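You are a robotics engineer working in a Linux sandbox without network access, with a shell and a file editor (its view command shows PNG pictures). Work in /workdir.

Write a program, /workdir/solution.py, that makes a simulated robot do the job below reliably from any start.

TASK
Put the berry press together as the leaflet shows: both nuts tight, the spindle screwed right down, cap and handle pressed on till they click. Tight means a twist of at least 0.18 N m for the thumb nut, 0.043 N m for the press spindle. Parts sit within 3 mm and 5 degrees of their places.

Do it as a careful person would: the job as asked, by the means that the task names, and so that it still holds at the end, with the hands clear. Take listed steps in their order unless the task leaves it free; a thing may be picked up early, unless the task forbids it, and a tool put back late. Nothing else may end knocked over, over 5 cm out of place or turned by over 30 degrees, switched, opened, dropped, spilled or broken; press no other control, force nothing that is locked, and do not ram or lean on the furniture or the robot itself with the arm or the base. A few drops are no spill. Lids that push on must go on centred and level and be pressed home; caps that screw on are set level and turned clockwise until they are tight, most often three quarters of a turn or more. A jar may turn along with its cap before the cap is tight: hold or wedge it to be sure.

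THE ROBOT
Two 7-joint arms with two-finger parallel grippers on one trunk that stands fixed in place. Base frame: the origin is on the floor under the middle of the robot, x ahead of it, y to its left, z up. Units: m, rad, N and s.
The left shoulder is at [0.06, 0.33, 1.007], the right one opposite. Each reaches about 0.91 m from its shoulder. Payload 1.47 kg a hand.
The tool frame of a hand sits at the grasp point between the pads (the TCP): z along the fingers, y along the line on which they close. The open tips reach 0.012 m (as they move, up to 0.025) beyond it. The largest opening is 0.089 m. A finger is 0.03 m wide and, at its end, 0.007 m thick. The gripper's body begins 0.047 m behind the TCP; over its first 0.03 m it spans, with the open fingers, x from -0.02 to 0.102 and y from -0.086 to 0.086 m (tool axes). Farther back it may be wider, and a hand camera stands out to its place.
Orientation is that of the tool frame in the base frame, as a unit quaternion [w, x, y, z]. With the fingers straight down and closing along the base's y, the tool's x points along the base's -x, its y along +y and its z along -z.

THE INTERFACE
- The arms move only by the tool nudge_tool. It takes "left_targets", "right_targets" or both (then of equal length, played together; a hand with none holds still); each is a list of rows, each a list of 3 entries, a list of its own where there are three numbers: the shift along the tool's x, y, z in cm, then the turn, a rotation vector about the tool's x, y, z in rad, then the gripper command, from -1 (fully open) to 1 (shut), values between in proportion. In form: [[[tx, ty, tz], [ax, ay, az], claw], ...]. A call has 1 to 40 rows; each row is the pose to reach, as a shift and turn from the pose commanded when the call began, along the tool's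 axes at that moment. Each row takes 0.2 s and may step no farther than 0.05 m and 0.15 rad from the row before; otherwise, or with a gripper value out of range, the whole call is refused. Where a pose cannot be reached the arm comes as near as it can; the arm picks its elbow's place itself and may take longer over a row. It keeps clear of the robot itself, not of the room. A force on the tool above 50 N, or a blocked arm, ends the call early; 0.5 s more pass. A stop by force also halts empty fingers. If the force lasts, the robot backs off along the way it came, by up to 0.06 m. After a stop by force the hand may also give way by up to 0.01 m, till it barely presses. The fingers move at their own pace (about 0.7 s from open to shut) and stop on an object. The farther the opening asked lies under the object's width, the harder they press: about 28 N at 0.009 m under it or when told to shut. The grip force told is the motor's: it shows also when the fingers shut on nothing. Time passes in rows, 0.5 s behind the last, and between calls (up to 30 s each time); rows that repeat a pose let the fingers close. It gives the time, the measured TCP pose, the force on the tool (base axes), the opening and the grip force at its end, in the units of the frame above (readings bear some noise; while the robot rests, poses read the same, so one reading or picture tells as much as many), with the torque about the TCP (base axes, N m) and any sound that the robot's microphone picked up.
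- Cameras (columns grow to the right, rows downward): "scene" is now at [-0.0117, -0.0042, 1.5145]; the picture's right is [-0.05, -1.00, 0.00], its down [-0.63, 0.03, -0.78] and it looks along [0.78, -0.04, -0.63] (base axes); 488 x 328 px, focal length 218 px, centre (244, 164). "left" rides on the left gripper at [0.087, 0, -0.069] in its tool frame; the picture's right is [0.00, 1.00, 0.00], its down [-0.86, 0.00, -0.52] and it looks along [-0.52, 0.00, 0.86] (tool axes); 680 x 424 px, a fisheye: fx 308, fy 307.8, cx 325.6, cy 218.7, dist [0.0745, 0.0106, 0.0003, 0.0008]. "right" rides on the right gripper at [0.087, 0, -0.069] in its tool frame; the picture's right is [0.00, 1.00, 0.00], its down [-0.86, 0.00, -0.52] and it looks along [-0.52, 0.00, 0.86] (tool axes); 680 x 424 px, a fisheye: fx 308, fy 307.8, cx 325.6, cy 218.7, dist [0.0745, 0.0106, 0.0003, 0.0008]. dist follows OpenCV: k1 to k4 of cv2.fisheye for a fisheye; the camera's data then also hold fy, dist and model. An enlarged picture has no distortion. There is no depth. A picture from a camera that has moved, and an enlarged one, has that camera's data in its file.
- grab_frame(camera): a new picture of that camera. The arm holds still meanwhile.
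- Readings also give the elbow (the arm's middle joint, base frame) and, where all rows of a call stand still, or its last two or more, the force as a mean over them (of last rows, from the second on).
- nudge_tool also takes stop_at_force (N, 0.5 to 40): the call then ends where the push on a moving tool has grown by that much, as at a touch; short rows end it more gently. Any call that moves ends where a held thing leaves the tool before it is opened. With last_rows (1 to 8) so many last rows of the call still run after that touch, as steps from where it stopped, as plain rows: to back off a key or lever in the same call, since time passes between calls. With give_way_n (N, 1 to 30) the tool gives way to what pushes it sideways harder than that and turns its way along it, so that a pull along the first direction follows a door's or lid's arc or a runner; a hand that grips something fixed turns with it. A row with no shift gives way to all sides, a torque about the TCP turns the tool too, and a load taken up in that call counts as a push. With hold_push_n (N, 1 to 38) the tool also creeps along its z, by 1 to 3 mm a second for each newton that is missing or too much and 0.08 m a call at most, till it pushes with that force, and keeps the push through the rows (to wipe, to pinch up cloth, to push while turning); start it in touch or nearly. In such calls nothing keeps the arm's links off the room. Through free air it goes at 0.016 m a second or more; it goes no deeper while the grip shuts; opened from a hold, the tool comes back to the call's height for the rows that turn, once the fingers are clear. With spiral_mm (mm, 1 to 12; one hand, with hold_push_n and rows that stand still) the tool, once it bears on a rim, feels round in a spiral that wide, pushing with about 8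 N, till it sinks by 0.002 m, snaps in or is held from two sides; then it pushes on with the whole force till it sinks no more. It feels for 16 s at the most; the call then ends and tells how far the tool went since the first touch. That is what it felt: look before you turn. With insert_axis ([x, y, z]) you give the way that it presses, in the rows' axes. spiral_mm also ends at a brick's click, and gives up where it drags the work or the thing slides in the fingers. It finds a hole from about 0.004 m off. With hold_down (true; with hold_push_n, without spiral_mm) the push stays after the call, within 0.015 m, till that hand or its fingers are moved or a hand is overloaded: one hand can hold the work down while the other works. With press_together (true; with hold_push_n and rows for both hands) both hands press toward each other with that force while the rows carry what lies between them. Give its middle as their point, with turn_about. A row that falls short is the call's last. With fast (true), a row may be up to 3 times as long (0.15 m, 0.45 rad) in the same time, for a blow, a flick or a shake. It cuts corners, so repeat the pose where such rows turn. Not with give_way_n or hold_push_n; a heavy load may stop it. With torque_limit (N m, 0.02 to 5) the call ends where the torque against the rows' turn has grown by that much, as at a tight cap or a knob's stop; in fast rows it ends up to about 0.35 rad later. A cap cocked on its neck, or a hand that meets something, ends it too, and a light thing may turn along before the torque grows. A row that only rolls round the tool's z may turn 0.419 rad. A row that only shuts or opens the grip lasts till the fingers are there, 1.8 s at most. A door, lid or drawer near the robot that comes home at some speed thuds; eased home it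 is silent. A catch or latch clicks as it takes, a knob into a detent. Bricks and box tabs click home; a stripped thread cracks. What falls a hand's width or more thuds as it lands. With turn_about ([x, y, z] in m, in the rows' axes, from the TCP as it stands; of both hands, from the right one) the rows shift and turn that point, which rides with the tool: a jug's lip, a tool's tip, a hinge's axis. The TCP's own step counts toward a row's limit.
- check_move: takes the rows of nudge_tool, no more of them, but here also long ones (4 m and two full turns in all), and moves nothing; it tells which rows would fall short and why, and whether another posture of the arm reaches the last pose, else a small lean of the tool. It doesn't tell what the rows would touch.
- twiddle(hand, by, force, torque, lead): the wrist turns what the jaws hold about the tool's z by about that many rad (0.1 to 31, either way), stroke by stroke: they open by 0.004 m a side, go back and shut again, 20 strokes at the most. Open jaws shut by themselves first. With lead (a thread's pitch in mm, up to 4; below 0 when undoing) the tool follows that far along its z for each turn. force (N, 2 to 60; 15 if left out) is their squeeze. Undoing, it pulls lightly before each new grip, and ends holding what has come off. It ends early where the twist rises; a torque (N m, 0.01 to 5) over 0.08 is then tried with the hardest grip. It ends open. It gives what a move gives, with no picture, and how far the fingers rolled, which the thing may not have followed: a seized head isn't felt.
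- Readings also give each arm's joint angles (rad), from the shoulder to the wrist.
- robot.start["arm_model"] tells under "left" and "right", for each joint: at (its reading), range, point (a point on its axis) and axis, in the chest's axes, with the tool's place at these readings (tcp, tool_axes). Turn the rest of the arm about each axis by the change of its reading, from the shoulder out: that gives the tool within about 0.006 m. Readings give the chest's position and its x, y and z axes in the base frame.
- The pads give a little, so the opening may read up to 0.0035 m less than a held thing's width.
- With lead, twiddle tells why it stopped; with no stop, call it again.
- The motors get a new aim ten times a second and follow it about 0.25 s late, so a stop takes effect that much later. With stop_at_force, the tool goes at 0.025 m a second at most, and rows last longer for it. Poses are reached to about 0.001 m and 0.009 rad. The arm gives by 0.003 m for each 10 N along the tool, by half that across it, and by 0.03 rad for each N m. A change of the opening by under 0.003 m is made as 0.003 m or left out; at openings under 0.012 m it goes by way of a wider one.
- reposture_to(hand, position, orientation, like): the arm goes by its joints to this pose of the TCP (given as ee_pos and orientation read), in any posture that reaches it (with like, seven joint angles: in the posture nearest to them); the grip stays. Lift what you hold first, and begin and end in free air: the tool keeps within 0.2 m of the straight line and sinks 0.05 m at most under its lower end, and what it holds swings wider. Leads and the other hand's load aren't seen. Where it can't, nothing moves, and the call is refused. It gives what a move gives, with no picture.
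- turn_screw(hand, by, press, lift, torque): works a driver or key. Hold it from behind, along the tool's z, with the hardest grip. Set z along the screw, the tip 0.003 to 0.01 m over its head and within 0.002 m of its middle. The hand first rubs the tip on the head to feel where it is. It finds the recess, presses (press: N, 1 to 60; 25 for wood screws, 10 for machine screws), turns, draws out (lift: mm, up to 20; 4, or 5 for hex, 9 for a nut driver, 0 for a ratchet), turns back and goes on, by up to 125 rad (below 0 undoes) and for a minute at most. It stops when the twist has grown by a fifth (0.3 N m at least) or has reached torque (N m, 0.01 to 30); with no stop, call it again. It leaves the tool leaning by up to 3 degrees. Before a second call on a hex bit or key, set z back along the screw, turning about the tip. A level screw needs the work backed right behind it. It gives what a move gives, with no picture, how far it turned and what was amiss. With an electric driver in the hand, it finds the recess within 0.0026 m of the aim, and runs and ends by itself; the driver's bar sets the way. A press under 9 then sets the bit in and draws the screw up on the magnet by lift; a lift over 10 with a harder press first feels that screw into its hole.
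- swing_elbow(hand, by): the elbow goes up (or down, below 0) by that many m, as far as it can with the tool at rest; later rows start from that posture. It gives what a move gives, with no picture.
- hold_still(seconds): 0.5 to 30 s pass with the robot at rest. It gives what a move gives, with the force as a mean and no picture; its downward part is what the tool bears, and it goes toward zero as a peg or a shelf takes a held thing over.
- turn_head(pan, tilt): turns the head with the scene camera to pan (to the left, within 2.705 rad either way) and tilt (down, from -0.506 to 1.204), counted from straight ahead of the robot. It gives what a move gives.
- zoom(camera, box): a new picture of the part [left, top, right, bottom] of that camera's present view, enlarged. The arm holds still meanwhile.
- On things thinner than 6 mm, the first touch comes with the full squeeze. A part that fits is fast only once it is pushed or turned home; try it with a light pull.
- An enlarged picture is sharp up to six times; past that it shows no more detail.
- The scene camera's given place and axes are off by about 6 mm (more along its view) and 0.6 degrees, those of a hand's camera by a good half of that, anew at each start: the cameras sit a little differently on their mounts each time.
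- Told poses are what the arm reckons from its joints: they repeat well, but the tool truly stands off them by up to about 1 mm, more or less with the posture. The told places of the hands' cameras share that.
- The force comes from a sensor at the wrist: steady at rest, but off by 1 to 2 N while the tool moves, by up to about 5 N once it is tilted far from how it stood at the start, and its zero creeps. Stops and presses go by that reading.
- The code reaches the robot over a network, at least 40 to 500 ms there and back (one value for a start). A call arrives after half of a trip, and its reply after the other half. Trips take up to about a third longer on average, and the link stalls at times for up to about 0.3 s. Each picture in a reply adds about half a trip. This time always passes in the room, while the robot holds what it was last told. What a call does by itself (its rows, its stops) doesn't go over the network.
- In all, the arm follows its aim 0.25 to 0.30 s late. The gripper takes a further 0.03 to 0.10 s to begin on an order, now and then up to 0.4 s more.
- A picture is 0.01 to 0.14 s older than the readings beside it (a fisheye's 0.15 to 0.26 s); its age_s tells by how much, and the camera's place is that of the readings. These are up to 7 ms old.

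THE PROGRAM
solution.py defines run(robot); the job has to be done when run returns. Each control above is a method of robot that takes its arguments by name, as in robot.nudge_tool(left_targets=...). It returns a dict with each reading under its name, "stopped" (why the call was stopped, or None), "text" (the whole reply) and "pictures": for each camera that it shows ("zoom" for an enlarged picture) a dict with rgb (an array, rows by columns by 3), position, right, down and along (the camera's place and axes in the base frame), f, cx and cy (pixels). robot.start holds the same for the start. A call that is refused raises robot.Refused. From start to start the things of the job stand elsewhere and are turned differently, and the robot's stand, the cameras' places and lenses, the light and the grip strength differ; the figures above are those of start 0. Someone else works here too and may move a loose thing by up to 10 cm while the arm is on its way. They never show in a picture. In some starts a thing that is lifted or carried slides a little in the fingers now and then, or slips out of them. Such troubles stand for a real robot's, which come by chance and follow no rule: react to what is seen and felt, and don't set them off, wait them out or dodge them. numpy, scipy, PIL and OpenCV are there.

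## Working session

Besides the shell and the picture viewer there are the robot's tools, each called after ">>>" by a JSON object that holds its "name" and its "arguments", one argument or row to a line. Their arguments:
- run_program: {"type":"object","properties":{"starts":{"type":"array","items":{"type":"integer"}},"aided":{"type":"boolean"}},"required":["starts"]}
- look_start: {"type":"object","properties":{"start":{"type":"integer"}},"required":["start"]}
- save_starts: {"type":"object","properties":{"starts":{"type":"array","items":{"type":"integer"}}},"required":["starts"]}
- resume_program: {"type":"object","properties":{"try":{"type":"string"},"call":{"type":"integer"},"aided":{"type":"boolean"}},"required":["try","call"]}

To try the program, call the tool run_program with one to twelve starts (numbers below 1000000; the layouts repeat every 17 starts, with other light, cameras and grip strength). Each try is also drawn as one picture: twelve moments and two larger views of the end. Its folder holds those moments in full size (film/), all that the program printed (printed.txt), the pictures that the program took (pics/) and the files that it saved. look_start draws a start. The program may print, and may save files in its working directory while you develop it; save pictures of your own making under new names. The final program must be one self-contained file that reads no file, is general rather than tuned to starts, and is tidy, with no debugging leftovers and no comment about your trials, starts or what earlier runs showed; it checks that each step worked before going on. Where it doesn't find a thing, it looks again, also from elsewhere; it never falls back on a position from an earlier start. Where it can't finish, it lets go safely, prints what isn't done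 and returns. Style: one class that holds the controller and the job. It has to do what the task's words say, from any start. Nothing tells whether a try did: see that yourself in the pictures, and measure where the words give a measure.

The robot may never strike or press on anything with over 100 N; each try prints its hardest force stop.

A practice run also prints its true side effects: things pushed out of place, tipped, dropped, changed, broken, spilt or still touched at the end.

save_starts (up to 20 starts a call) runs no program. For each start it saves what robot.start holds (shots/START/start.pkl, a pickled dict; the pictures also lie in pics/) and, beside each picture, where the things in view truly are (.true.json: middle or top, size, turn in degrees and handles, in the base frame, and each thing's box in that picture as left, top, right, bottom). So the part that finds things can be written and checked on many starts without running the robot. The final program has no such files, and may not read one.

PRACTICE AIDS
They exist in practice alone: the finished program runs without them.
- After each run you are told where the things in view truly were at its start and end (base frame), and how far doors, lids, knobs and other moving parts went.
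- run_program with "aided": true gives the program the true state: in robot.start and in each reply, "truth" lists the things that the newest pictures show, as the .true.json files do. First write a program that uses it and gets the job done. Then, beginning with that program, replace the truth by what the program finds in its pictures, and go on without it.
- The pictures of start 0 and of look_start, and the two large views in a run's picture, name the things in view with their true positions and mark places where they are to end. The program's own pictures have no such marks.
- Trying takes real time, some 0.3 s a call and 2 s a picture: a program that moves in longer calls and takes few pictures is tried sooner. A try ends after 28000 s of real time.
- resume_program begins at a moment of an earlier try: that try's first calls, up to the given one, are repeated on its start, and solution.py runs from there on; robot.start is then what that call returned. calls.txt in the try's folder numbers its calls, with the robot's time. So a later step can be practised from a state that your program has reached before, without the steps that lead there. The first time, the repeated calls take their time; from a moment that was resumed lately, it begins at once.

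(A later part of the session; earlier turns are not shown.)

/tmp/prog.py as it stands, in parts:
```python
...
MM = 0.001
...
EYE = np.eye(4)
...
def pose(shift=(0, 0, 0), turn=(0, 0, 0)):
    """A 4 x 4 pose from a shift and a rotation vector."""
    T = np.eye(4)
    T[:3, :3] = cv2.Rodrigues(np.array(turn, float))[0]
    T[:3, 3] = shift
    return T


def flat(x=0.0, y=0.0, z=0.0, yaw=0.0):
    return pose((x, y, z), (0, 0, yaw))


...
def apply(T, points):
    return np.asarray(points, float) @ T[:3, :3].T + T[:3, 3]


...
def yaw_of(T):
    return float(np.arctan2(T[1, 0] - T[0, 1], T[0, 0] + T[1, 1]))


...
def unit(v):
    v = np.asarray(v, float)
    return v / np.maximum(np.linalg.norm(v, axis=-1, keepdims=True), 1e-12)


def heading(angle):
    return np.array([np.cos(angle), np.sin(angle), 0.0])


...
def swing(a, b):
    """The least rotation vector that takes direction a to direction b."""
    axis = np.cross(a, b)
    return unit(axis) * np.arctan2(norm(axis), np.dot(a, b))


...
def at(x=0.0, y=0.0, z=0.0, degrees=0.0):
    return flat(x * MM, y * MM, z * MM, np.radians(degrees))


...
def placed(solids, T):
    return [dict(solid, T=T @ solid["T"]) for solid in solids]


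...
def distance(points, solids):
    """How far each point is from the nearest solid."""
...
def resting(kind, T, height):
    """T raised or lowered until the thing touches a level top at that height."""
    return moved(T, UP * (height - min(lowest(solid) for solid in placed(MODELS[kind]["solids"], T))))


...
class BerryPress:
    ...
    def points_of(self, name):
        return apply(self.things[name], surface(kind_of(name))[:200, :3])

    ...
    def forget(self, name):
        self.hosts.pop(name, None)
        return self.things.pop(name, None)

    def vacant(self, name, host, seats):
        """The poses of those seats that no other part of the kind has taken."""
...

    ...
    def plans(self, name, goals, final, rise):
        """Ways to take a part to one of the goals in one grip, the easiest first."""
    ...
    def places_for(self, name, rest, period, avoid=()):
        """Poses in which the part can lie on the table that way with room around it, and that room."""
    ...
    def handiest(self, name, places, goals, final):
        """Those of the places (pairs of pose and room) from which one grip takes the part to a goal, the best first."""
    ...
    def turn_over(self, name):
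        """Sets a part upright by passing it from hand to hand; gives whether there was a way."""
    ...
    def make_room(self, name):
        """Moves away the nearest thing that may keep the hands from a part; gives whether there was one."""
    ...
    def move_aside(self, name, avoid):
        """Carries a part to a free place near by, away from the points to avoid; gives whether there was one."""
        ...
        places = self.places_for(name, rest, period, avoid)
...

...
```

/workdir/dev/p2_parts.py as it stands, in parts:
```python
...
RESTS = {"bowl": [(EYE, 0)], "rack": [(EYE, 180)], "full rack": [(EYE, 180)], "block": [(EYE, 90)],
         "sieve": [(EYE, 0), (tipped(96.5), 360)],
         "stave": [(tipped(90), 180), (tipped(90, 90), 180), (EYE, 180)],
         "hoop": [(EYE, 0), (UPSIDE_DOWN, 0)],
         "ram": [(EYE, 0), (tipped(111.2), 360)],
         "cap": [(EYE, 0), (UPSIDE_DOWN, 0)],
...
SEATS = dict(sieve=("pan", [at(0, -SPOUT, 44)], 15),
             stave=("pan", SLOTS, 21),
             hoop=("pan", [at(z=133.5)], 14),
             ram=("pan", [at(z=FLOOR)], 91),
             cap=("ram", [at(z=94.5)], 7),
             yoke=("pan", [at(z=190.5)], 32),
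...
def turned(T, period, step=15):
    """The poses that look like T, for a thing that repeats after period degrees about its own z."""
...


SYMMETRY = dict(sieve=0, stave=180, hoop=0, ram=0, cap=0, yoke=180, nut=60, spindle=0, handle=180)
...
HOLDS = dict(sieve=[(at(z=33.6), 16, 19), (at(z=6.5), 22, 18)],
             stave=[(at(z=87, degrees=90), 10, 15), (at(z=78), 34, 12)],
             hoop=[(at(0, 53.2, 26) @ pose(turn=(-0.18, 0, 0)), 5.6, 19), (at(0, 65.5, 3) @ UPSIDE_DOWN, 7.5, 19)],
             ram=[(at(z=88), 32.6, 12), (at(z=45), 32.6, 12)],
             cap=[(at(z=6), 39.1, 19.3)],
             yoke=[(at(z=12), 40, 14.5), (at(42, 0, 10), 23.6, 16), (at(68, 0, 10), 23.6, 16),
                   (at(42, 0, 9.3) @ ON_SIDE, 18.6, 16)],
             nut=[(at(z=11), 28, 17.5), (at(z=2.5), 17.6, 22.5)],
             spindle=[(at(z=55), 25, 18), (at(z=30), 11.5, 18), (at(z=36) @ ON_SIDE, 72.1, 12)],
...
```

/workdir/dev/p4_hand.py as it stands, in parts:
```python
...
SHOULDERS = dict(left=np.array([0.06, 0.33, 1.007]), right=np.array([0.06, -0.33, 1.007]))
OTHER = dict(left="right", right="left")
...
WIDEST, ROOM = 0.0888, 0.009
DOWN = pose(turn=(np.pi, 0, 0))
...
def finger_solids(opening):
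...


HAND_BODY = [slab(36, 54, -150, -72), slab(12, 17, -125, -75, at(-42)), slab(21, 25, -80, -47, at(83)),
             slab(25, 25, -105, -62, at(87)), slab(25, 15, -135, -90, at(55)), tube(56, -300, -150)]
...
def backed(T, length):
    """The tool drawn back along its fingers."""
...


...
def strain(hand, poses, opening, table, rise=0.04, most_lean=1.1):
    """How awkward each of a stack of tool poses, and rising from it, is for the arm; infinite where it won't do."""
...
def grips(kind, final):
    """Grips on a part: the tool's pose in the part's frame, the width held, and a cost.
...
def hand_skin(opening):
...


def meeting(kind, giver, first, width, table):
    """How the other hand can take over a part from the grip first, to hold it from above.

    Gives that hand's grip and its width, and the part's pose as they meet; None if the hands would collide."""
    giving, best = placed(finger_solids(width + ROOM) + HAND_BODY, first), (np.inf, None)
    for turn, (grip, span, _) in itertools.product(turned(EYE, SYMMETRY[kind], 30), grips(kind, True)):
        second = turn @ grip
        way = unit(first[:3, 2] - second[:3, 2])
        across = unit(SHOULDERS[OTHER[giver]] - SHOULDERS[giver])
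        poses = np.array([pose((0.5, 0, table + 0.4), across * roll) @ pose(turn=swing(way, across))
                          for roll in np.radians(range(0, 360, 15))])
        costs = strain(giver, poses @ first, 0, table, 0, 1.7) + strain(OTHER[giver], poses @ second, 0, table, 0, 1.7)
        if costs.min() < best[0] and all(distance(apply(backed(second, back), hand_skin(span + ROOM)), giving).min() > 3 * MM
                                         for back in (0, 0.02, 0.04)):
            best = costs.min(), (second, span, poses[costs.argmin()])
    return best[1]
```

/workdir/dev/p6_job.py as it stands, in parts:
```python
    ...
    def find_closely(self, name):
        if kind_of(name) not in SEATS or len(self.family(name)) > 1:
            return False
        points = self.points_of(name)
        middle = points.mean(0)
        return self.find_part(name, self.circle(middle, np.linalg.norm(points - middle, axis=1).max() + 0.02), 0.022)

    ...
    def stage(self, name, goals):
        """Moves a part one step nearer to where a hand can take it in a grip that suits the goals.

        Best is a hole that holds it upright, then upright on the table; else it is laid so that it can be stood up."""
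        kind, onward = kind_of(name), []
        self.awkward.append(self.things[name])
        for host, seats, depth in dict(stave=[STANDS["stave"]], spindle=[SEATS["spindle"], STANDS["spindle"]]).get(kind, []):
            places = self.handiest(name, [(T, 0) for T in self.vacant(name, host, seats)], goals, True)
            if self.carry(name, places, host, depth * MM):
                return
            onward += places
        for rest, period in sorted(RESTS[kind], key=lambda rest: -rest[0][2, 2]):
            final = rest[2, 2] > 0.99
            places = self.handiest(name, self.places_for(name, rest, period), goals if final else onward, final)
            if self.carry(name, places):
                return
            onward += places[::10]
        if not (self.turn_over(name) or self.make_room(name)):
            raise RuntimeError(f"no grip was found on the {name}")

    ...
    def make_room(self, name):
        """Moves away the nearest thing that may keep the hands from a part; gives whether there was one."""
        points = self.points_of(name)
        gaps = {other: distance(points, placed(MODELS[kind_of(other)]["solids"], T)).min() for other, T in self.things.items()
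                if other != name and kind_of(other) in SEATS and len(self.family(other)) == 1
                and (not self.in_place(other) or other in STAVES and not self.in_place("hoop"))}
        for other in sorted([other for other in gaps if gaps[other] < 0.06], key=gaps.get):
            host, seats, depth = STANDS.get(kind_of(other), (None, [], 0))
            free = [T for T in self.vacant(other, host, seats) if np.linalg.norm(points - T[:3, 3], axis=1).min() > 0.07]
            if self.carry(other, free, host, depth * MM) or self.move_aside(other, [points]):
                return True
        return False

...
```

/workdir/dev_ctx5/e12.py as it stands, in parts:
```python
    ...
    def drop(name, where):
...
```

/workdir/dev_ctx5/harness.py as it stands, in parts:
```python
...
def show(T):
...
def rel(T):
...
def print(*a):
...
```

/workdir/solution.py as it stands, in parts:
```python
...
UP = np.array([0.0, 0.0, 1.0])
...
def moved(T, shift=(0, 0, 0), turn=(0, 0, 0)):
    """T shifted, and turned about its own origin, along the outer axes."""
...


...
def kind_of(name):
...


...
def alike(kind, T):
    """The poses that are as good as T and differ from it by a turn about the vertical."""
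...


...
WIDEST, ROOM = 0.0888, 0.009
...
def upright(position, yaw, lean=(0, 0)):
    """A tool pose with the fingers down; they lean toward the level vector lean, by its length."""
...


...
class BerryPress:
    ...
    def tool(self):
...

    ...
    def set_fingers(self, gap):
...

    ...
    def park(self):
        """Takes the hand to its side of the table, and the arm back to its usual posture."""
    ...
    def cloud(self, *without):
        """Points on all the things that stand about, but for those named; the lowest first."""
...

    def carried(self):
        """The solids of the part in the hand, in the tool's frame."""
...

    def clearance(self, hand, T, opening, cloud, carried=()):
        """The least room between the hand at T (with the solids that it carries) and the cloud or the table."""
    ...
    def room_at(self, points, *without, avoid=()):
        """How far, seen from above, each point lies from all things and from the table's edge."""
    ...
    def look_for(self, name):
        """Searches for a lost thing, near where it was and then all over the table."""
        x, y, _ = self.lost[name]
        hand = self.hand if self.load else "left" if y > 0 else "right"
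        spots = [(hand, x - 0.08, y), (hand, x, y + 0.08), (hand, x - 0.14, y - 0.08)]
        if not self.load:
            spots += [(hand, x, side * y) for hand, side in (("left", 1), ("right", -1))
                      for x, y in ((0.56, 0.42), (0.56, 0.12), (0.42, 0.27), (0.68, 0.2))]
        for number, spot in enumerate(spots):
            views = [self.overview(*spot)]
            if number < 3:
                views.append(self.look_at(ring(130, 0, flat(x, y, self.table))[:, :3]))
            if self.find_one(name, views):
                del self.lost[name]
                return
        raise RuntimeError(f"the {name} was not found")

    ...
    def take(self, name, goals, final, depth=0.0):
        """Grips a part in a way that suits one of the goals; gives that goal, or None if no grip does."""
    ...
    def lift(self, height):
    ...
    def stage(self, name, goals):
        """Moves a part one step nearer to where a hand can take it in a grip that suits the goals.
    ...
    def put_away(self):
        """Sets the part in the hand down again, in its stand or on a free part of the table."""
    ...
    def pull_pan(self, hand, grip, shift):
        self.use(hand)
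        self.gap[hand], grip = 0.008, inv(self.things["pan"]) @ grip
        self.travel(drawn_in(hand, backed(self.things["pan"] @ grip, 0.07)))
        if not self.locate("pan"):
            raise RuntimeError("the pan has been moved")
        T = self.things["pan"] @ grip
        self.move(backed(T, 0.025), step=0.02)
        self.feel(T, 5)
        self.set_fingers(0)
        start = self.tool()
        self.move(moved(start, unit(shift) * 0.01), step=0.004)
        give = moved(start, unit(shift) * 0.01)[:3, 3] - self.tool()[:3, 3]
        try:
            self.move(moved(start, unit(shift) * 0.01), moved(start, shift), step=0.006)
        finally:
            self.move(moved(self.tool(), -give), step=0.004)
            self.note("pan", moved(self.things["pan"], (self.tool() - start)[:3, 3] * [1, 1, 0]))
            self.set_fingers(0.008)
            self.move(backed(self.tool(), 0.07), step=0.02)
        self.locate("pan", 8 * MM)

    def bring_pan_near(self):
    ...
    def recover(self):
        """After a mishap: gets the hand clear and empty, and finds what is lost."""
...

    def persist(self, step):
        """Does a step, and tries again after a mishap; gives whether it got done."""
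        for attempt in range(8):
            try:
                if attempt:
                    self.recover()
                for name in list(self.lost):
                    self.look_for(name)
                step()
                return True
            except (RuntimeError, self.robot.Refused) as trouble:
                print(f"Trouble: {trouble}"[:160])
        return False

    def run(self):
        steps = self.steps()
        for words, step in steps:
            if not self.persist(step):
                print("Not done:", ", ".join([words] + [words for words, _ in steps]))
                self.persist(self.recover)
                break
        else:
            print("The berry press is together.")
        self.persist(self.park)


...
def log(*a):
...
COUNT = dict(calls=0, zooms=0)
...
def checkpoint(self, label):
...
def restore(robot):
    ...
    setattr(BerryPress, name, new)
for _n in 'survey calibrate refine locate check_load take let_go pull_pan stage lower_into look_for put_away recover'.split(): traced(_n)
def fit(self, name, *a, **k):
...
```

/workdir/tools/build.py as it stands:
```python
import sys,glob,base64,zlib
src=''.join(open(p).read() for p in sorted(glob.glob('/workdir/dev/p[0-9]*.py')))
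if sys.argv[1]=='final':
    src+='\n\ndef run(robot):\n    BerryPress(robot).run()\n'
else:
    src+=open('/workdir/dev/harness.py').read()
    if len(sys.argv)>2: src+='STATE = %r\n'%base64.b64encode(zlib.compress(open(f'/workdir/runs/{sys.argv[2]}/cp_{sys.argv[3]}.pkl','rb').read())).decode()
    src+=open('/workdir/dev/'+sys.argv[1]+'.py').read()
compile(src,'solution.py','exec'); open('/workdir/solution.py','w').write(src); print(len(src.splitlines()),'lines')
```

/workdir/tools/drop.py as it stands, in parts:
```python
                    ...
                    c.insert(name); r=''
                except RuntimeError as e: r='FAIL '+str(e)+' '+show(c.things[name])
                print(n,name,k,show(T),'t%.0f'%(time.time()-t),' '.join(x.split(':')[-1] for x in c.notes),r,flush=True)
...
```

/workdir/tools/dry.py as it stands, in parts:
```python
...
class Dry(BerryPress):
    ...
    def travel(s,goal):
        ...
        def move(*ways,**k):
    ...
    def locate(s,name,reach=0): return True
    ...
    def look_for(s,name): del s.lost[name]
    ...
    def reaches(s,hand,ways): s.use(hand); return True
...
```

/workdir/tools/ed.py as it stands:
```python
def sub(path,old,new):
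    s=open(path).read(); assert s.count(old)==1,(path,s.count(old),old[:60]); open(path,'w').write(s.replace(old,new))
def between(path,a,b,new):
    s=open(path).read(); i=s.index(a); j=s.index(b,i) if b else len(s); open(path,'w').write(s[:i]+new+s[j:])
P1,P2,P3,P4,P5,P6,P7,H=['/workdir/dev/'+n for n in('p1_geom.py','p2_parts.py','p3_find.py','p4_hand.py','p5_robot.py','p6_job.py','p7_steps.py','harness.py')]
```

```bash
cd /workdir && cat > /tmp/p2.py <<'EOF'
from ed import *
sub(P4,'''    for turn, (grip, span, _) in itertools.product(turned(EYE, SYMMETRY[kind], 30), grips(kind, True)):
''','''    straight = [(grip, span) for grip, span, cost in grips(kind, True) if not cost]
    for turn, (grip, span) in itertools.product(turned(EYE, SYMMETRY[kind], 30), straight):
''')
sub('/workdir/tools/drop.py',"show(c.things[name])","show(c.things.get(name,EYE))")
EOF
tools/py /tmp/p2.py; (timeout 560 tools/py tools/drop.py 1 "hoop,cap,yoke,nut 1,spindle,handle" 0 2 4 > /tmp/d1.txt 2>&1 &  timeout 560 tools/py tools/drop.py 2 "hoop,cap,yoke,nut 1,spindle,handle" 1 3 5 > /tmp/d2.txt 2>&1; wait); cat /tmp/d1.txt /tmp/d2.txt | cut -c1-200
```

```text
0 hoop 1 [725.0 50.0 764.9 yaw 0.0 tilt 180.0] t6 l0 PASS85/85 l10 
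0 cap 1 [475.0 -150.0 747.7 yaw 0.0 tilt 180.0] t3 l0 PASS90/90 r0 
0 yoke 1 [525.0 350.0 760.3 yaw 0.0 tilt 180.0] t12 l0 PASS90/90 r0 
0 yoke 2 [575.0 250.0 755.9 yaw -30.0 tilt 90.0] t4 l0 PASS45/45 r0 
0 nut 1 1 [575.0 -425.0 752.1 yaw 0.0 tilt 180.0] t36 r0 r0 r0 r0 r0 FAIL no grip on the nut 1 suits its place [575.0 -425.0 752.1 yaw 0.0 tilt 180.0]
0 nut 1 2 [650.0 -425.0 749.5 yaw 60.0 tilt 90.0] t3  FAIL no grip was found on the nut 1 [650.0 -425.0 749.5 yaw 60.0 tilt 90.0]
0 nut 1 3 [750.0 -150.0 742.2 yaw -60.0 tilt 45.0] t1 r37 r0 
0 spindle 0 [575.0 -200.0 742.2 yaw -30.0 tilt 82.7] t3 r23 r0 
0 handle 1 [450.0 475.0 753.9 yaw 0.0 tilt 180.0] t6 l0 PASS90/90 l0 
0 handle 2 [700.0 -300.0 747.9 yaw 90.0 tilt 90.0] t4 r0 PASS45/45 l0 
2 hoop 1 [550.0 475.0 760.4 yaw 0.0 tilt 180.0] t1 l0 PASS85/85 r10 
2 cap 1 [400.0 -525.0 743.1 yaw 0.0 tilt 180.0] t1 r0 PASS90/90 l0 
2 yoke 1 [400.0 275.0 755.8 yaw 0.0 tilt 180.0] t5 r0 PASS90/90 l0 
2 yoke 2 [575.0 325.0 751.4 yaw -90.0 tilt 90.0] t4 l0 PASS45/45 r0 
2 nut 1 1 [375.0 175.0 747.6 yaw 0.0 tilt 180.0] t8  FAIL no grip was found on the nut 1 [375.0 175.0 747.6 yaw 0.0 tilt 180.0]
2 nut 1 2 [725.0 25.0 745.0 yaw 150.0 tilt 90.0] t3  FAIL no grip was found on the nut 1 [725.0 25.0 745.0 yaw 150.0 tilt 90.0]
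2 nut 1 3 [700.0 -475.0 737.6 yaw -120.0 tilt 45.0] t1 r37 r0 
2 spindle 0 [600.0 375.0 737.7 yaw 180.0 tilt 82.7] t1 l43 l0 
2 handle 1 [450.0 -550.0 749.4 yaw 0.0 tilt 180.0] t5 r0 PASS90/90 l0 
2 handle 2 [500.0 -100.0 743.4 yaw 0.0 tilt 90.0] t5 l0 PASS45/45 l0 
4 hoop 1 [550.0 300.0 766.4 yaw 0.0 tilt 180.0] t1 l0 PASS85/85 r10 
4 cap 1 [425.0 -200.0 749.2 yaw 0.0 tilt 180.0] t1 l0 PASS90/90 r0 
4 yoke 1 [475.0 375.0 761.8 yaw 0.0 tilt 180.0] t5 l0 PASS90/90 r0 
4 yoke 2 [600.0 -425.0 757.4 yaw 180.0 tilt 90.0] t4 r0 PASS45/45 l0 
4 nut 1 1 [725.0 125.0 753.6 yaw 0.0 tilt 180.0] t6  FAIL no grip was found on the nut 1 [725.0 125.0 753.6 yaw 0.0 tilt 180.0]
4 nut 1 2 [750.0 -75.0 751.0 yaw 120.0 tilt 90.0] t3  FAIL no grip was found on the nut 1 [750.0 -75.0 751.0 yaw 120.0 tilt 90.0]
4 nut 1 3 [550.0 350.0 743.7 yaw 180.0 tilt 45.0] t1 l37 l0 
4 spindle 0 [650.0 125.0 743.7 yaw -90.0 tilt 82.7] t7 TIGHT1@10/14 r3 r23 r0 
4 handle 1 [650.0 -400.0 755.4 yaw 0.0 tilt 180.0] t6 r0 PASS90/90 l0 
4 handle 2 [675.0 -500.0 749.4 yaw 90.0 tilt 90.0] t5 r0 PASS45/45 l0 
1 hoop 1 [450.0 225.0 764.2 yaw 0.0 tilt 180.0] t6 l0 PASS85/85 r10 
1 cap 1 [425.0 -225.0 747.0 yaw 0.0 tilt 180.0] t3 l0 PASS90/90 r0 
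1 yoke 1 [675.0 450.0 759.6 yaw 0.0 tilt 180.0] t12 l0 PASS90/90 r0 
1 yoke 2 [525.0 225.0 755.2 yaw 90.0 tilt 90.0] t4 l0 PASS45/45 r0 
1 nut 1 1 [775.0 -100.0 751.4 yaw 0.0 tilt 180.0] t6  FAIL no grip was found on the nut 1 [775.0 -100.0 751.4 yaw 0.0 tilt 180.0]
1 nut 1 2 [725.0 -50.0 748.8 yaw -60.0 tilt 90.0] t3  FAIL no grip was found on the nut 1 [725.0 -50.0 748.8 yaw -60.0 tilt 90.0]
1 nut 1 3 [500.0 350.0 741.5 yaw 180.0 tilt 45.0] t1 l37 l0 
1 spindle 0 [400.0 -425.0 741.5 yaw 30.0 tilt 82.7] t4 r33 r0 
1 handle 1 [400.0 -200.0 753.2 yaw 0.0 tilt 180.0] t11 r0 PASS90/90 r0 
1 handle 2 [475.0 325.0 747.2 yaw -150.0 tilt 90.0] t5 l0 PASS45/45 r0 
3 hoop 1 [725.0 -475.0 770.6 yaw 0.0 tilt 180.0] t1 r0 PASS85/85 l10 
3 cap 1 [700.0 -25.0 753.4 yaw 0.0 tilt 180.0] t1 r10 PASS86/86 l0 
3 yoke 1 [775.0 -350.0 766.0 yaw 0.0 tilt 180.0] t4 r0 PASS90/90 l0 
3 yoke 2 [700.0 -425.0 761.6 yaw 60.0 tilt 90.0] t4 r0 PASS45/45 l0 
3 nut 1 1 [625.0 -200.0 757.8 yaw 0.0 tilt 180.0] t6  FAIL no grip was found on the nut 1 [625.0 -200.0 757.8 yaw 0.0 tilt 180.0]
3 nut 1 2 [650.0 25.0 755.2 yaw 30.0 tilt 90.0] t3  FAIL no grip was found on the nut 1 [650.0 25.0 755.2 yaw 30.0 tilt 90.0]
3 nut 1 3 [675.0 -400.0 747.9 yaw -150.0 tilt 45.0] t1 r37 r0 
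3 spindle 0 [775.0 300.0 747.9 yaw 60.0 tilt 82.7] t4 l17 l23 l0 
3 handle 1 [625.0 -300.0 759.6 yaw 0.0 tilt 180.0] t6 r0 PASS90/90 l0 
3 handle 2 [750.0 125.0 753.6 yaw -150.0 tilt 90.0] t5 l0 PASS45/45 l0 
5 hoop 1 [750.0 500.0 769.7 yaw 0.0 tilt 180.0] t1 l0 PASS85/85 r10 
5 cap 1 [675.0 -550.0 752.5 yaw 0.0 tilt 180.0] t1 r0 PASS90/90 l0 
5 yoke 1 [500.0 325.0 765.1 yaw 0.0 tilt 180.0] t5 l0 PASS90/90 r0 
5 yoke 2 [500.0 500.0 760.7 yaw 60.0 tilt 90.0] t4 l0 PASS45/45 r0 
5 nut 1 1 [775.0 425.0 756.9 yaw 0.0 tilt 180.0] t5  FAIL no grip was found on the nut 1 [775.0 425.0 756.9 yaw 0.0 tilt 180.0]
5 nut 1 2 [450.0 400.0 754.3 yaw 180.0 tilt 90.0] t4  FAIL no grip was found on the nut 1 [450.0 400.0 754.3 yaw 180.0 tilt 90.0]
5 nut 1 3 [500.0 -350.0 747.0 yaw -90.0 tilt 45.0] t1 r37 r0 
5 spindle 0 [500.0 -525.0 747.0 yaw -120.0 tilt 82.7] t1 r33 r0 
5 handle 1 [550.0 -450.0 758.7 yaw 0.0 tilt 180.0] t6 r0 PASS90/90 r0 
5 handle 2 [750.0 425.0 752.7 yaw 120.0 tilt 90.0] t5 l0 PASS45/45 r0 
```

```bash
cd /workdir && cat > /tmp/p2.py <<'EOF'
from ed import *
sub(P2,'''nut=[(at(z=11), 28, 17.5), (at(z=2.5), 17.6, 22.5)],''','''nut=[(at(z=11), 28, 17.5), (at(z=11, degrees=30), 29.9, 17.5), (at(z=2.5, degrees=30), 17.6, 22.5)],''')
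between(P4,'def meeting(',None,'''def meeting(kind, giver, first, width, table):
    """How the other hand can take over a part from the grip first, to hold it from above.

    Gives that hand's grip and its width, and the part's pose as they meet; None if the hands would collide."""
    giving = placed(finger_solids(width) + finger_solids(width + ROOM) + HAND_BODY, first)
    across = unit(SHOULDERS[OTHER[giver]] - SHOULDERS[giver])
    (spot, span, depth), best = HOLDS[kind][0], (np.inf, None)
    for shallower, turn, side in itertools.product((0, 4), turned(EYE, SYMMETRY[kind], 30), (0, 180)):
        second = turn @ spot @ at(degrees=side) @ DOWN @ at(z=-depth - shallower)
        level = pose(turn=swing(unit(first[:3, 2] - second[:3, 2]), across))
        poses = np.array([pose((0.5, 0, table + 0.4), across * roll) @ level for roll in np.radians(range(0, 360, 15))])
        costs = strain(giver, poses @ first, 0, table, 0, 1.7) + strain(OTHER[giver], poses @ second, 0, table, 0, 1.7)
        if costs.min() + 0.1 * shallower < best[0]:
            swept = [apply(backed(second, back), hand_skin(span * MM + ROOM)) for back in (0, 0.02, 0.04)]
            if distance(np.vstack([*swept, apply(second, hand_skin(span * MM))]), giving).min() > 2.5 * MM:
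                best = costs.min() + 0.1 * shallower, (second, span * MM, poses[costs.argmin()])
    return best[1]
''')
sub(P6,"self.move_aside(other, [points]):","self.move_aside(other, surround):")
sub(P6,'''        points = self.points_of(name)
        gaps =''','''        points = self.points_of(name)
        surround = [points + 0.05 * heading(angle) for angle in np.radians(range(0, 360, 60))]
        gaps =''')
EOF
tools/py /tmp/p2.py; (timeout 560 tools/py tools/drop.py 1 "nut 1,cap" 0 2 4 6 > /tmp/d1.txt 2>&1 &  timeout 560 tools/py tools/drop.py 2 "nut 1,hoop" 1 3 5 7 > /tmp/d2.txt 2>&1; wait); cat /tmp/d1.txt /tmp/d2.txt | cut -c1-200
```

```text
0 cap 1 [675.0 -475.0 747.7 yaw 0.0 tilt 180.0] t3 r0 PASS90/90 l0 
0 nut 1 1 [475.0 -200.0 752.1 yaw 0.0 tilt 180.0] t33 r0 PASS90/90 l0 
0 nut 1 2 [450.0 150.0 749.5 yaw -60.0 tilt 90.0] t36 r10 PASS50/50 l0 
0 nut 1 3 [550.0 275.0 742.2 yaw -0.0 tilt 45.0] t2 l25 l0 
2 cap 1 [500.0 -75.0 743.1 yaw 0.0 tilt 180.0] t2 l0 PASS90/90 r0 
2 nut 1 1 [675.0 100.0 747.6 yaw 0.0 tilt 180.0] t16 l10 PASS85/85 r0 
2 nut 1 2 [750.0 150.0 745.0 yaw -60.0 tilt 90.0] t43 l10 PASS50/50 r0 
2 nut 1 3 [500.0 200.0 737.6 yaw -0.0 tilt 45.0] t4 l28 l37 l0 
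4 cap 1 [775.0 475.0 749.2 yaw 0.0 tilt 180.0] t2 l10 PASS86/86 r0 
4 nut 1 1 [700.0 150.0 753.6 yaw 0.0 tilt 180.0] t19 l0 PASS90/90 r0 
4 nut 1 2 [575.0 175.0 751.0 yaw -30.0 tilt 90.0] t53 l10 PASS50/50 r0 
4 nut 1 3 [425.0 -200.0 743.7 yaw 180.0 tilt 45.0] t1 r37 r0 
6 cap 1 [475.0 325.0 755.6 yaw 0.0 tilt 180.0] t2 l0 PASS90/90 r0 
6 nut 1 1 [775.0 -450.0 760.1 yaw 0.0 tilt 180.0] t20 r10 PASS86/86 l0 
6 nut 1 2 [775.0 -125.0 757.5 yaw 90.0 tilt 90.0] t28 r10 PASS50/50 l0 
6 nut 1 3 [750.0 -425.0 750.1 yaw 150.0 tilt 45.0] t2 r37 r0 
1 hoop 1 [450.0 225.0 764.2 yaw 0.0 tilt 180.0] t6 l0 PASS85/85 r10 
1 nut 1 1 [425.0 -300.0 751.4 yaw 0.0 tilt 180.0] t24 r0 PASS90/90 l0 
1 nut 1 2 [450.0 -200.0 748.8 yaw 60.0 tilt 90.0] t49 r10 PASS50/50 l0 
1 nut 1 3 [575.0 -450.0 741.5 yaw 120.0 tilt 45.0] t1 r37 r0 
3 hoop 1 [725.0 125.0 770.6 yaw 0.0 tilt 180.0] t1 l0 PASS85/85 r10 
3 nut 1 1 [725.0 -300.0 757.8 yaw 0.0 tilt 180.0] t19 r0 PASS90/90 l0 
3 nut 1 2 [500.0 -350.0 755.2 yaw 180.0 tilt 90.0] t46 r10 PASS50/50 l0 
3 nut 1 3 [375.0 100.0 747.9 yaw 60.0 tilt 45.0] t2 r23 l0 
5 hoop 1 [500.0 250.0 769.7 yaw 0.0 tilt 180.0] t1 l0 PASS85/85 r10 
5 nut 1 1 [475.0 -250.0 756.9 yaw 0.0 tilt 180.0] t20 r0 PASS90/90 l0 
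5 nut 1 2 [725.0 500.0 754.3 yaw -60.0 tilt 90.0] t99 l10 PASS50/50 r0 
5 nut 1 3 [750.0 -450.0 747.0 yaw -90.0 tilt 45.0] t2 r45 r0 
7 hoop 1 [775.0 -550.0 768.6 yaw 0.0 tilt 180.0] t1 r10 PASS81/81 l10 
7 nut 1 1 [450.0 -200.0 755.8 yaw 0.0 tilt 180.0] t33 r0 PASS90/90 l0 
7 nut 1 2 [575.0 -350.0 753.2 yaw -30.0 tilt 90.0] t65 r10 PASS50/50 l0 
7 nut 1 3 [625.0 -375.0 745.8 yaw 30.0 tilt 45.0] t1 r15 r0 
```

```bash
cd /workdir && cat > /tmp/t.py <<'EOF'
from dry import *
b=Dry(0); name='nut 1'; b.forget(name)
b.things[name]=resting('nut',flat(0.45,0.15,0,-1.05)@RESTS['nut'][2][0],b.table)
t=time.time(); print(len(grips('nut',False)),time.time()-t)
pl=b.places_for(name,*RESTS['nut'][3]); print(len(pl))
goals=np.array([T for T,_ in pl[::40]]); t=time.time()
for hand,start,grip,width,goal in itertools.islice(b.plans(name,goals,False,0.02),3): print(hand,width,rel(grip),show(start@grip@DOWN),show(goal@grip@DOWN))
print(time.time()-t)
goals=np.vstack([turned(T,15) for T in b.vacant(name,'pan',SEATS['nut'][1])])
t=time.time(); up=b.handiest(name,b.places_for(name,*RESTS['nut'][0]),goals[:2],True); print(len(up),time.time()-t)
t=time.time(); p45=b.handiest(name,pl,up[::10],False); print(len(p45),time.time()-t, sorted({round(np.degrees(yaw_of(T))) for T in p45}))
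t=time.time(); print(next(b.plans(name,np.array(p45),False,0.02),None) is not None,time.time()-t)
EOF
tools/py /tmp/t.py
```

```text
1652 2.4527835845947266
3461
0.2929399013519287
0 0.10442018508911133
0 0.0007102489471435547 []Traceback (most recent call last):
  File "/tmp/t.py", line 12, in <module>
    t=time.time(); print(next(b.plans(name,np.array(p45),False,0.02),None) is not None,time.time()-t)
                         ~~~~^^^^^^^^^^^^^^^^^^^^^^^^^^^^^^^^^^^^^^^^^^^^^
  File "/tmp/prog.py", line 1494, in plans
    setting = strain(hand, goals @ grip, width + ROOM, self.table, rise) + np.linspace(0, 0.3, len(goals)) * (not final)
                           ~~~~~~^~~~~~
ValueError: matmul: Input operand 1 has a mismatch in its core dimension 0, with gufunc signature (n?,k),(k,m?)->(n?,m?) (size 4 is different from 0)
```

```bash
cd /workdir && cat > /tmp/p2.py <<'EOF'
from ed import *
sub(P2,'''(at(z=11, degrees=30), 29.9, 17.5), (at(z=2.5, degrees=30), 17.6, 22.5)],''','''(at(z=11, degrees=-30), 29.9, 17.5), (at(z=2.5, degrees=-30), 17.6, 22.5)],''')
EOF
tools/py /tmp/p2.py; (timeout 560 tools/py tools/drop.py 1 "nut 1" 0 2 4 6 > /tmp/d1.txt 2>&1 &  timeout 560 tools/py tools/drop.py 2 "nut 1" 1 3 5 7 > /tmp/d2.txt 2>&1; wait); cat /tmp/d1.txt /tmp/d2.txt | cut -c1-200
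```

```text
0 nut 1 1 [675.0 -400.0 752.1 yaw 0.0 tilt 180.0] t22 r0 PASS90/90 l0 
0 nut 1 2 [450.0 -350.0 749.5 yaw -150.0 tilt 90.0] t3 r30 r37 r0 
0 nut 1 3 [450.0 200.0 742.2 yaw -60.0 tilt 45.0] t1 r37 r0 
2 nut 1 1 [500.0 325.0 747.6 yaw 0.0 tilt 180.0] t21 l0 PASS90/90 r0 
2 nut 1 2 [500.0 -75.0 745.0 yaw 30.0 tilt 90.0] t4 r10 r37 r0 
2 nut 1 3 [675.0 -425.0 737.6 yaw 60.0 tilt 45.0] t1 r21 r0 
4 nut 1 1 [750.0 0.0 753.6 yaw 0.0 tilt 180.0] t14 r40 PASS70/70 l0 
4 nut 1 2 [550.0 125.0 751.0 yaw -0.0 tilt 90.0] t8 r0 r20 r37 r0 
4 nut 1 3 [775.0 -325.0 743.7 yaw 90.0 tilt 45.0] t1 r21 r0 
6 nut 1 1 [700.0 25.0 760.1 yaw 0.0 tilt 180.0] t23 l10 PASS86/86 r0 
6 nut 1 2 [575.0 450.0 757.5 yaw -30.0 tilt 90.0] t3 l20 l21 l0 
6 nut 1 3 [400.0 -350.0 750.1 yaw 180.0 tilt 45.0] t1 r37 r0 
1 nut 1 1 [400.0 -350.0 751.4 yaw 0.0 tilt 180.0] t23 r0 PASS90/90 l0 
1 nut 1 2 [375.0 150.0 748.8 yaw 120.0 tilt 90.0] t4 r20 r21 l0 
1 nut 1 3 [450.0 -150.0 741.5 yaw 60.0 tilt 45.0] t2 l15 l0 
3 nut 1 1 [650.0 -525.0 757.8 yaw 0.0 tilt 180.0] t19 r0 PASS90/90 l0 
3 nut 1 2 [750.0 0.0 755.2 yaw 150.0 tilt 90.0] t4 l10 l37 l0 
3 nut 1 3 [725.0 -125.0 747.9 yaw -60.0 tilt 45.0] t1 r45 r0 
5 nut 1 1 [550.0 -375.0 756.9 yaw 0.0 tilt 180.0] t20 r0 PASS90/90 l0 
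5 nut 1 2 [425.0 100.0 754.3 yaw 60.0 tilt 90.0] t4 r20 r37 l0 
5 nut 1 3 [750.0 -150.0 747.0 yaw 120.0 tilt 45.0] t2 r28 l0 
7 nut 1 1 [425.0 100.0 755.8 yaw 0.0 tilt 180.0] t27 r0 PASS90/90 l0 
7 nut 1 2 [675.0 -75.0 753.2 yaw -60.0 tilt 90.0] t4 r20 r37 r0 
7 nut 1 3 [675.0 -475.0 745.8 yaw -90.0 tilt 45.0] t2 r37 r0 
```

```bash
cd /workdir && cat > /tmp/p2.py <<'EOF'
from ed import *
sub(P6,'''        if not (self.turn_over(name) or self.make_room(name)):
''','''        propped = self.things[name][2, 3] > resting(kind, self.things[name], self.table)[2, 3] + 2 * MM
        if not (self.turn_over(name) or propped and self.move_aside(name, []) or self.make_room(name)):
''')
sub(P6,'''        start = self.tool()
        self.move(moved(start, unit(shift) * 0.01), step=0.004)
''','''        start, self.lost["pan"] = self.tool(), self.things["pan"][:3, 3]
        self.move(moved(start, unit(shift) * 0.01), step=0.004)
''')
sub(P6,'''        self.locate("pan", 8 * MM)
''','''        del self.lost["pan"]
        self.locate("pan", 8 * MM)
''')
sub(P6,'''            raise RuntimeError(f"the {name} was not found")''','''            raise LookupError(f"the {name} was not found")''')
between(P7,'    def persist(self','    def run(self','''    def persist(self, step):
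        """Does a step, and tries again after a mishap; gives whether it got done."""
        patience = 10
        while patience > 0:
            try:
                if patience < 10:
                    self.recover()
                for name in list(self.lost):
                    self.look_for(name)
                step()
                return True
            except (RuntimeError, LookupError, self.robot.Refused) as trouble:
                print(f"Trouble: {trouble}"[:160])
                patience -= 5 if isinstance(trouble, LookupError) else 1
        return False

''')
sub(H,"pull_pan stage lower_into","pull_pan stage hand_over turn_over make_room lower_into")
EOF
tools/py /tmp/p2.py; cat > dev/e13.py <<'EOF'
def run(robot):
    b = restore(robot); rng = np.random.default_rng(int(robot.start['right_ee_pos'][0] * 1e4))
    if 'STATE' not in globals():
        b.persist(b.get_ready); checkpoint(b, 'ready')
    def flip(name):
        kind = kind_of(name)
        if b.take(name, np.array(alike(kind, moved(b.things[name], UP * 0.1))), False) is None: return
        b.lift(0.04); cloud = b.cloud(); side = 1 if b.hand == 'left' else -1
        spots = np.mgrid[0.45:0.75:0.025, 0.1:0.55:0.025, 0:1].reshape(3, -1).T * [1, side, 1]
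        rooms = b.room_at(spots)
        for z, k in itertools.product((0.1, 0.14, 0.18), np.argsort(-rooms - 0.001 * rng.random(len(rooms)))[:40]):
            T = upright(spots[k] + UP * (b.table + z), np.pi / 2 * -side, (0, -side * 1.75))
            if strain(b.hand, T[None], 0.05, b.table, 0, 1.9)[0] < np.inf and b.clearance(b.hand, T, WIDEST, cloud, b.carried()) > 0.02 and b.reaches(b.hand, [moved(T, UP * 0.1), T]): break
        else: b.put_away(); return
        b.travel(T); b.load = None; b.set_fingers(WIDEST); b.lost[name] = T[:3, 3]
        b.move(moved(T, UP * 0.12)); b.park()
    def right_up(name):
        for _ in range(4):
            log('STATE', name, show(b.things[name])); print(name, 'tilt %.0f' % np.degrees(np.arccos(min(1, b.things[name][2, 2]))))
            if b.things[name][2, 2] > 0.99: return
            b.stage(name, [flat(0.5, 0, b.table + 0.2)])
    for name in ['nut 1', 'cap', 'nut 2', 'handle', 'yoke', 'hoop'][getattr(b, 'done', 0):]:
        try:
            b.persist(lambda: flip(name)); b.persist(lambda: None); checkpoint(b, 'flipped ' + name)
            b.persist(lambda: right_up(name))
        except Exception as e:
            log(traceback.format_exc()); print(name, repr(e)[:80]); break
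        b.lost = {}; b.done = getattr(b, 'done', 0) + 1
    print('t %.0f calls %d cpu %.0f' % (b.reading['t'], COUNT['calls'], time.process_time()))
EOF
python3 tools/build.py e13 && python3 -m pyflakes solution.py 2>/dev/null | head; tools/py tools/dry.py 0 12 | cut -c1-300
```

```text
2081 lines
0 t22 short 0 sieve:r0 pull r [-133.  -43.] sieve:r0 hoop:l10 ram:l0 cap:l0 yoke:r10 nut1:r0 nut2:r10 nut2:l0 spindle:r15 spindle:r3 spindle:r33 spindle:r0 handle:r0
12 t7 short 0 pull l [-119.   53.] sieve:r0 TIGHT1@24/28 s2:l20 s1:l20 hoop:l10 ram:l0 cap:r0 yoke:r0 nut1:r0 nut2:r0 nut2:l0 spindle:r0 handle:r0
```

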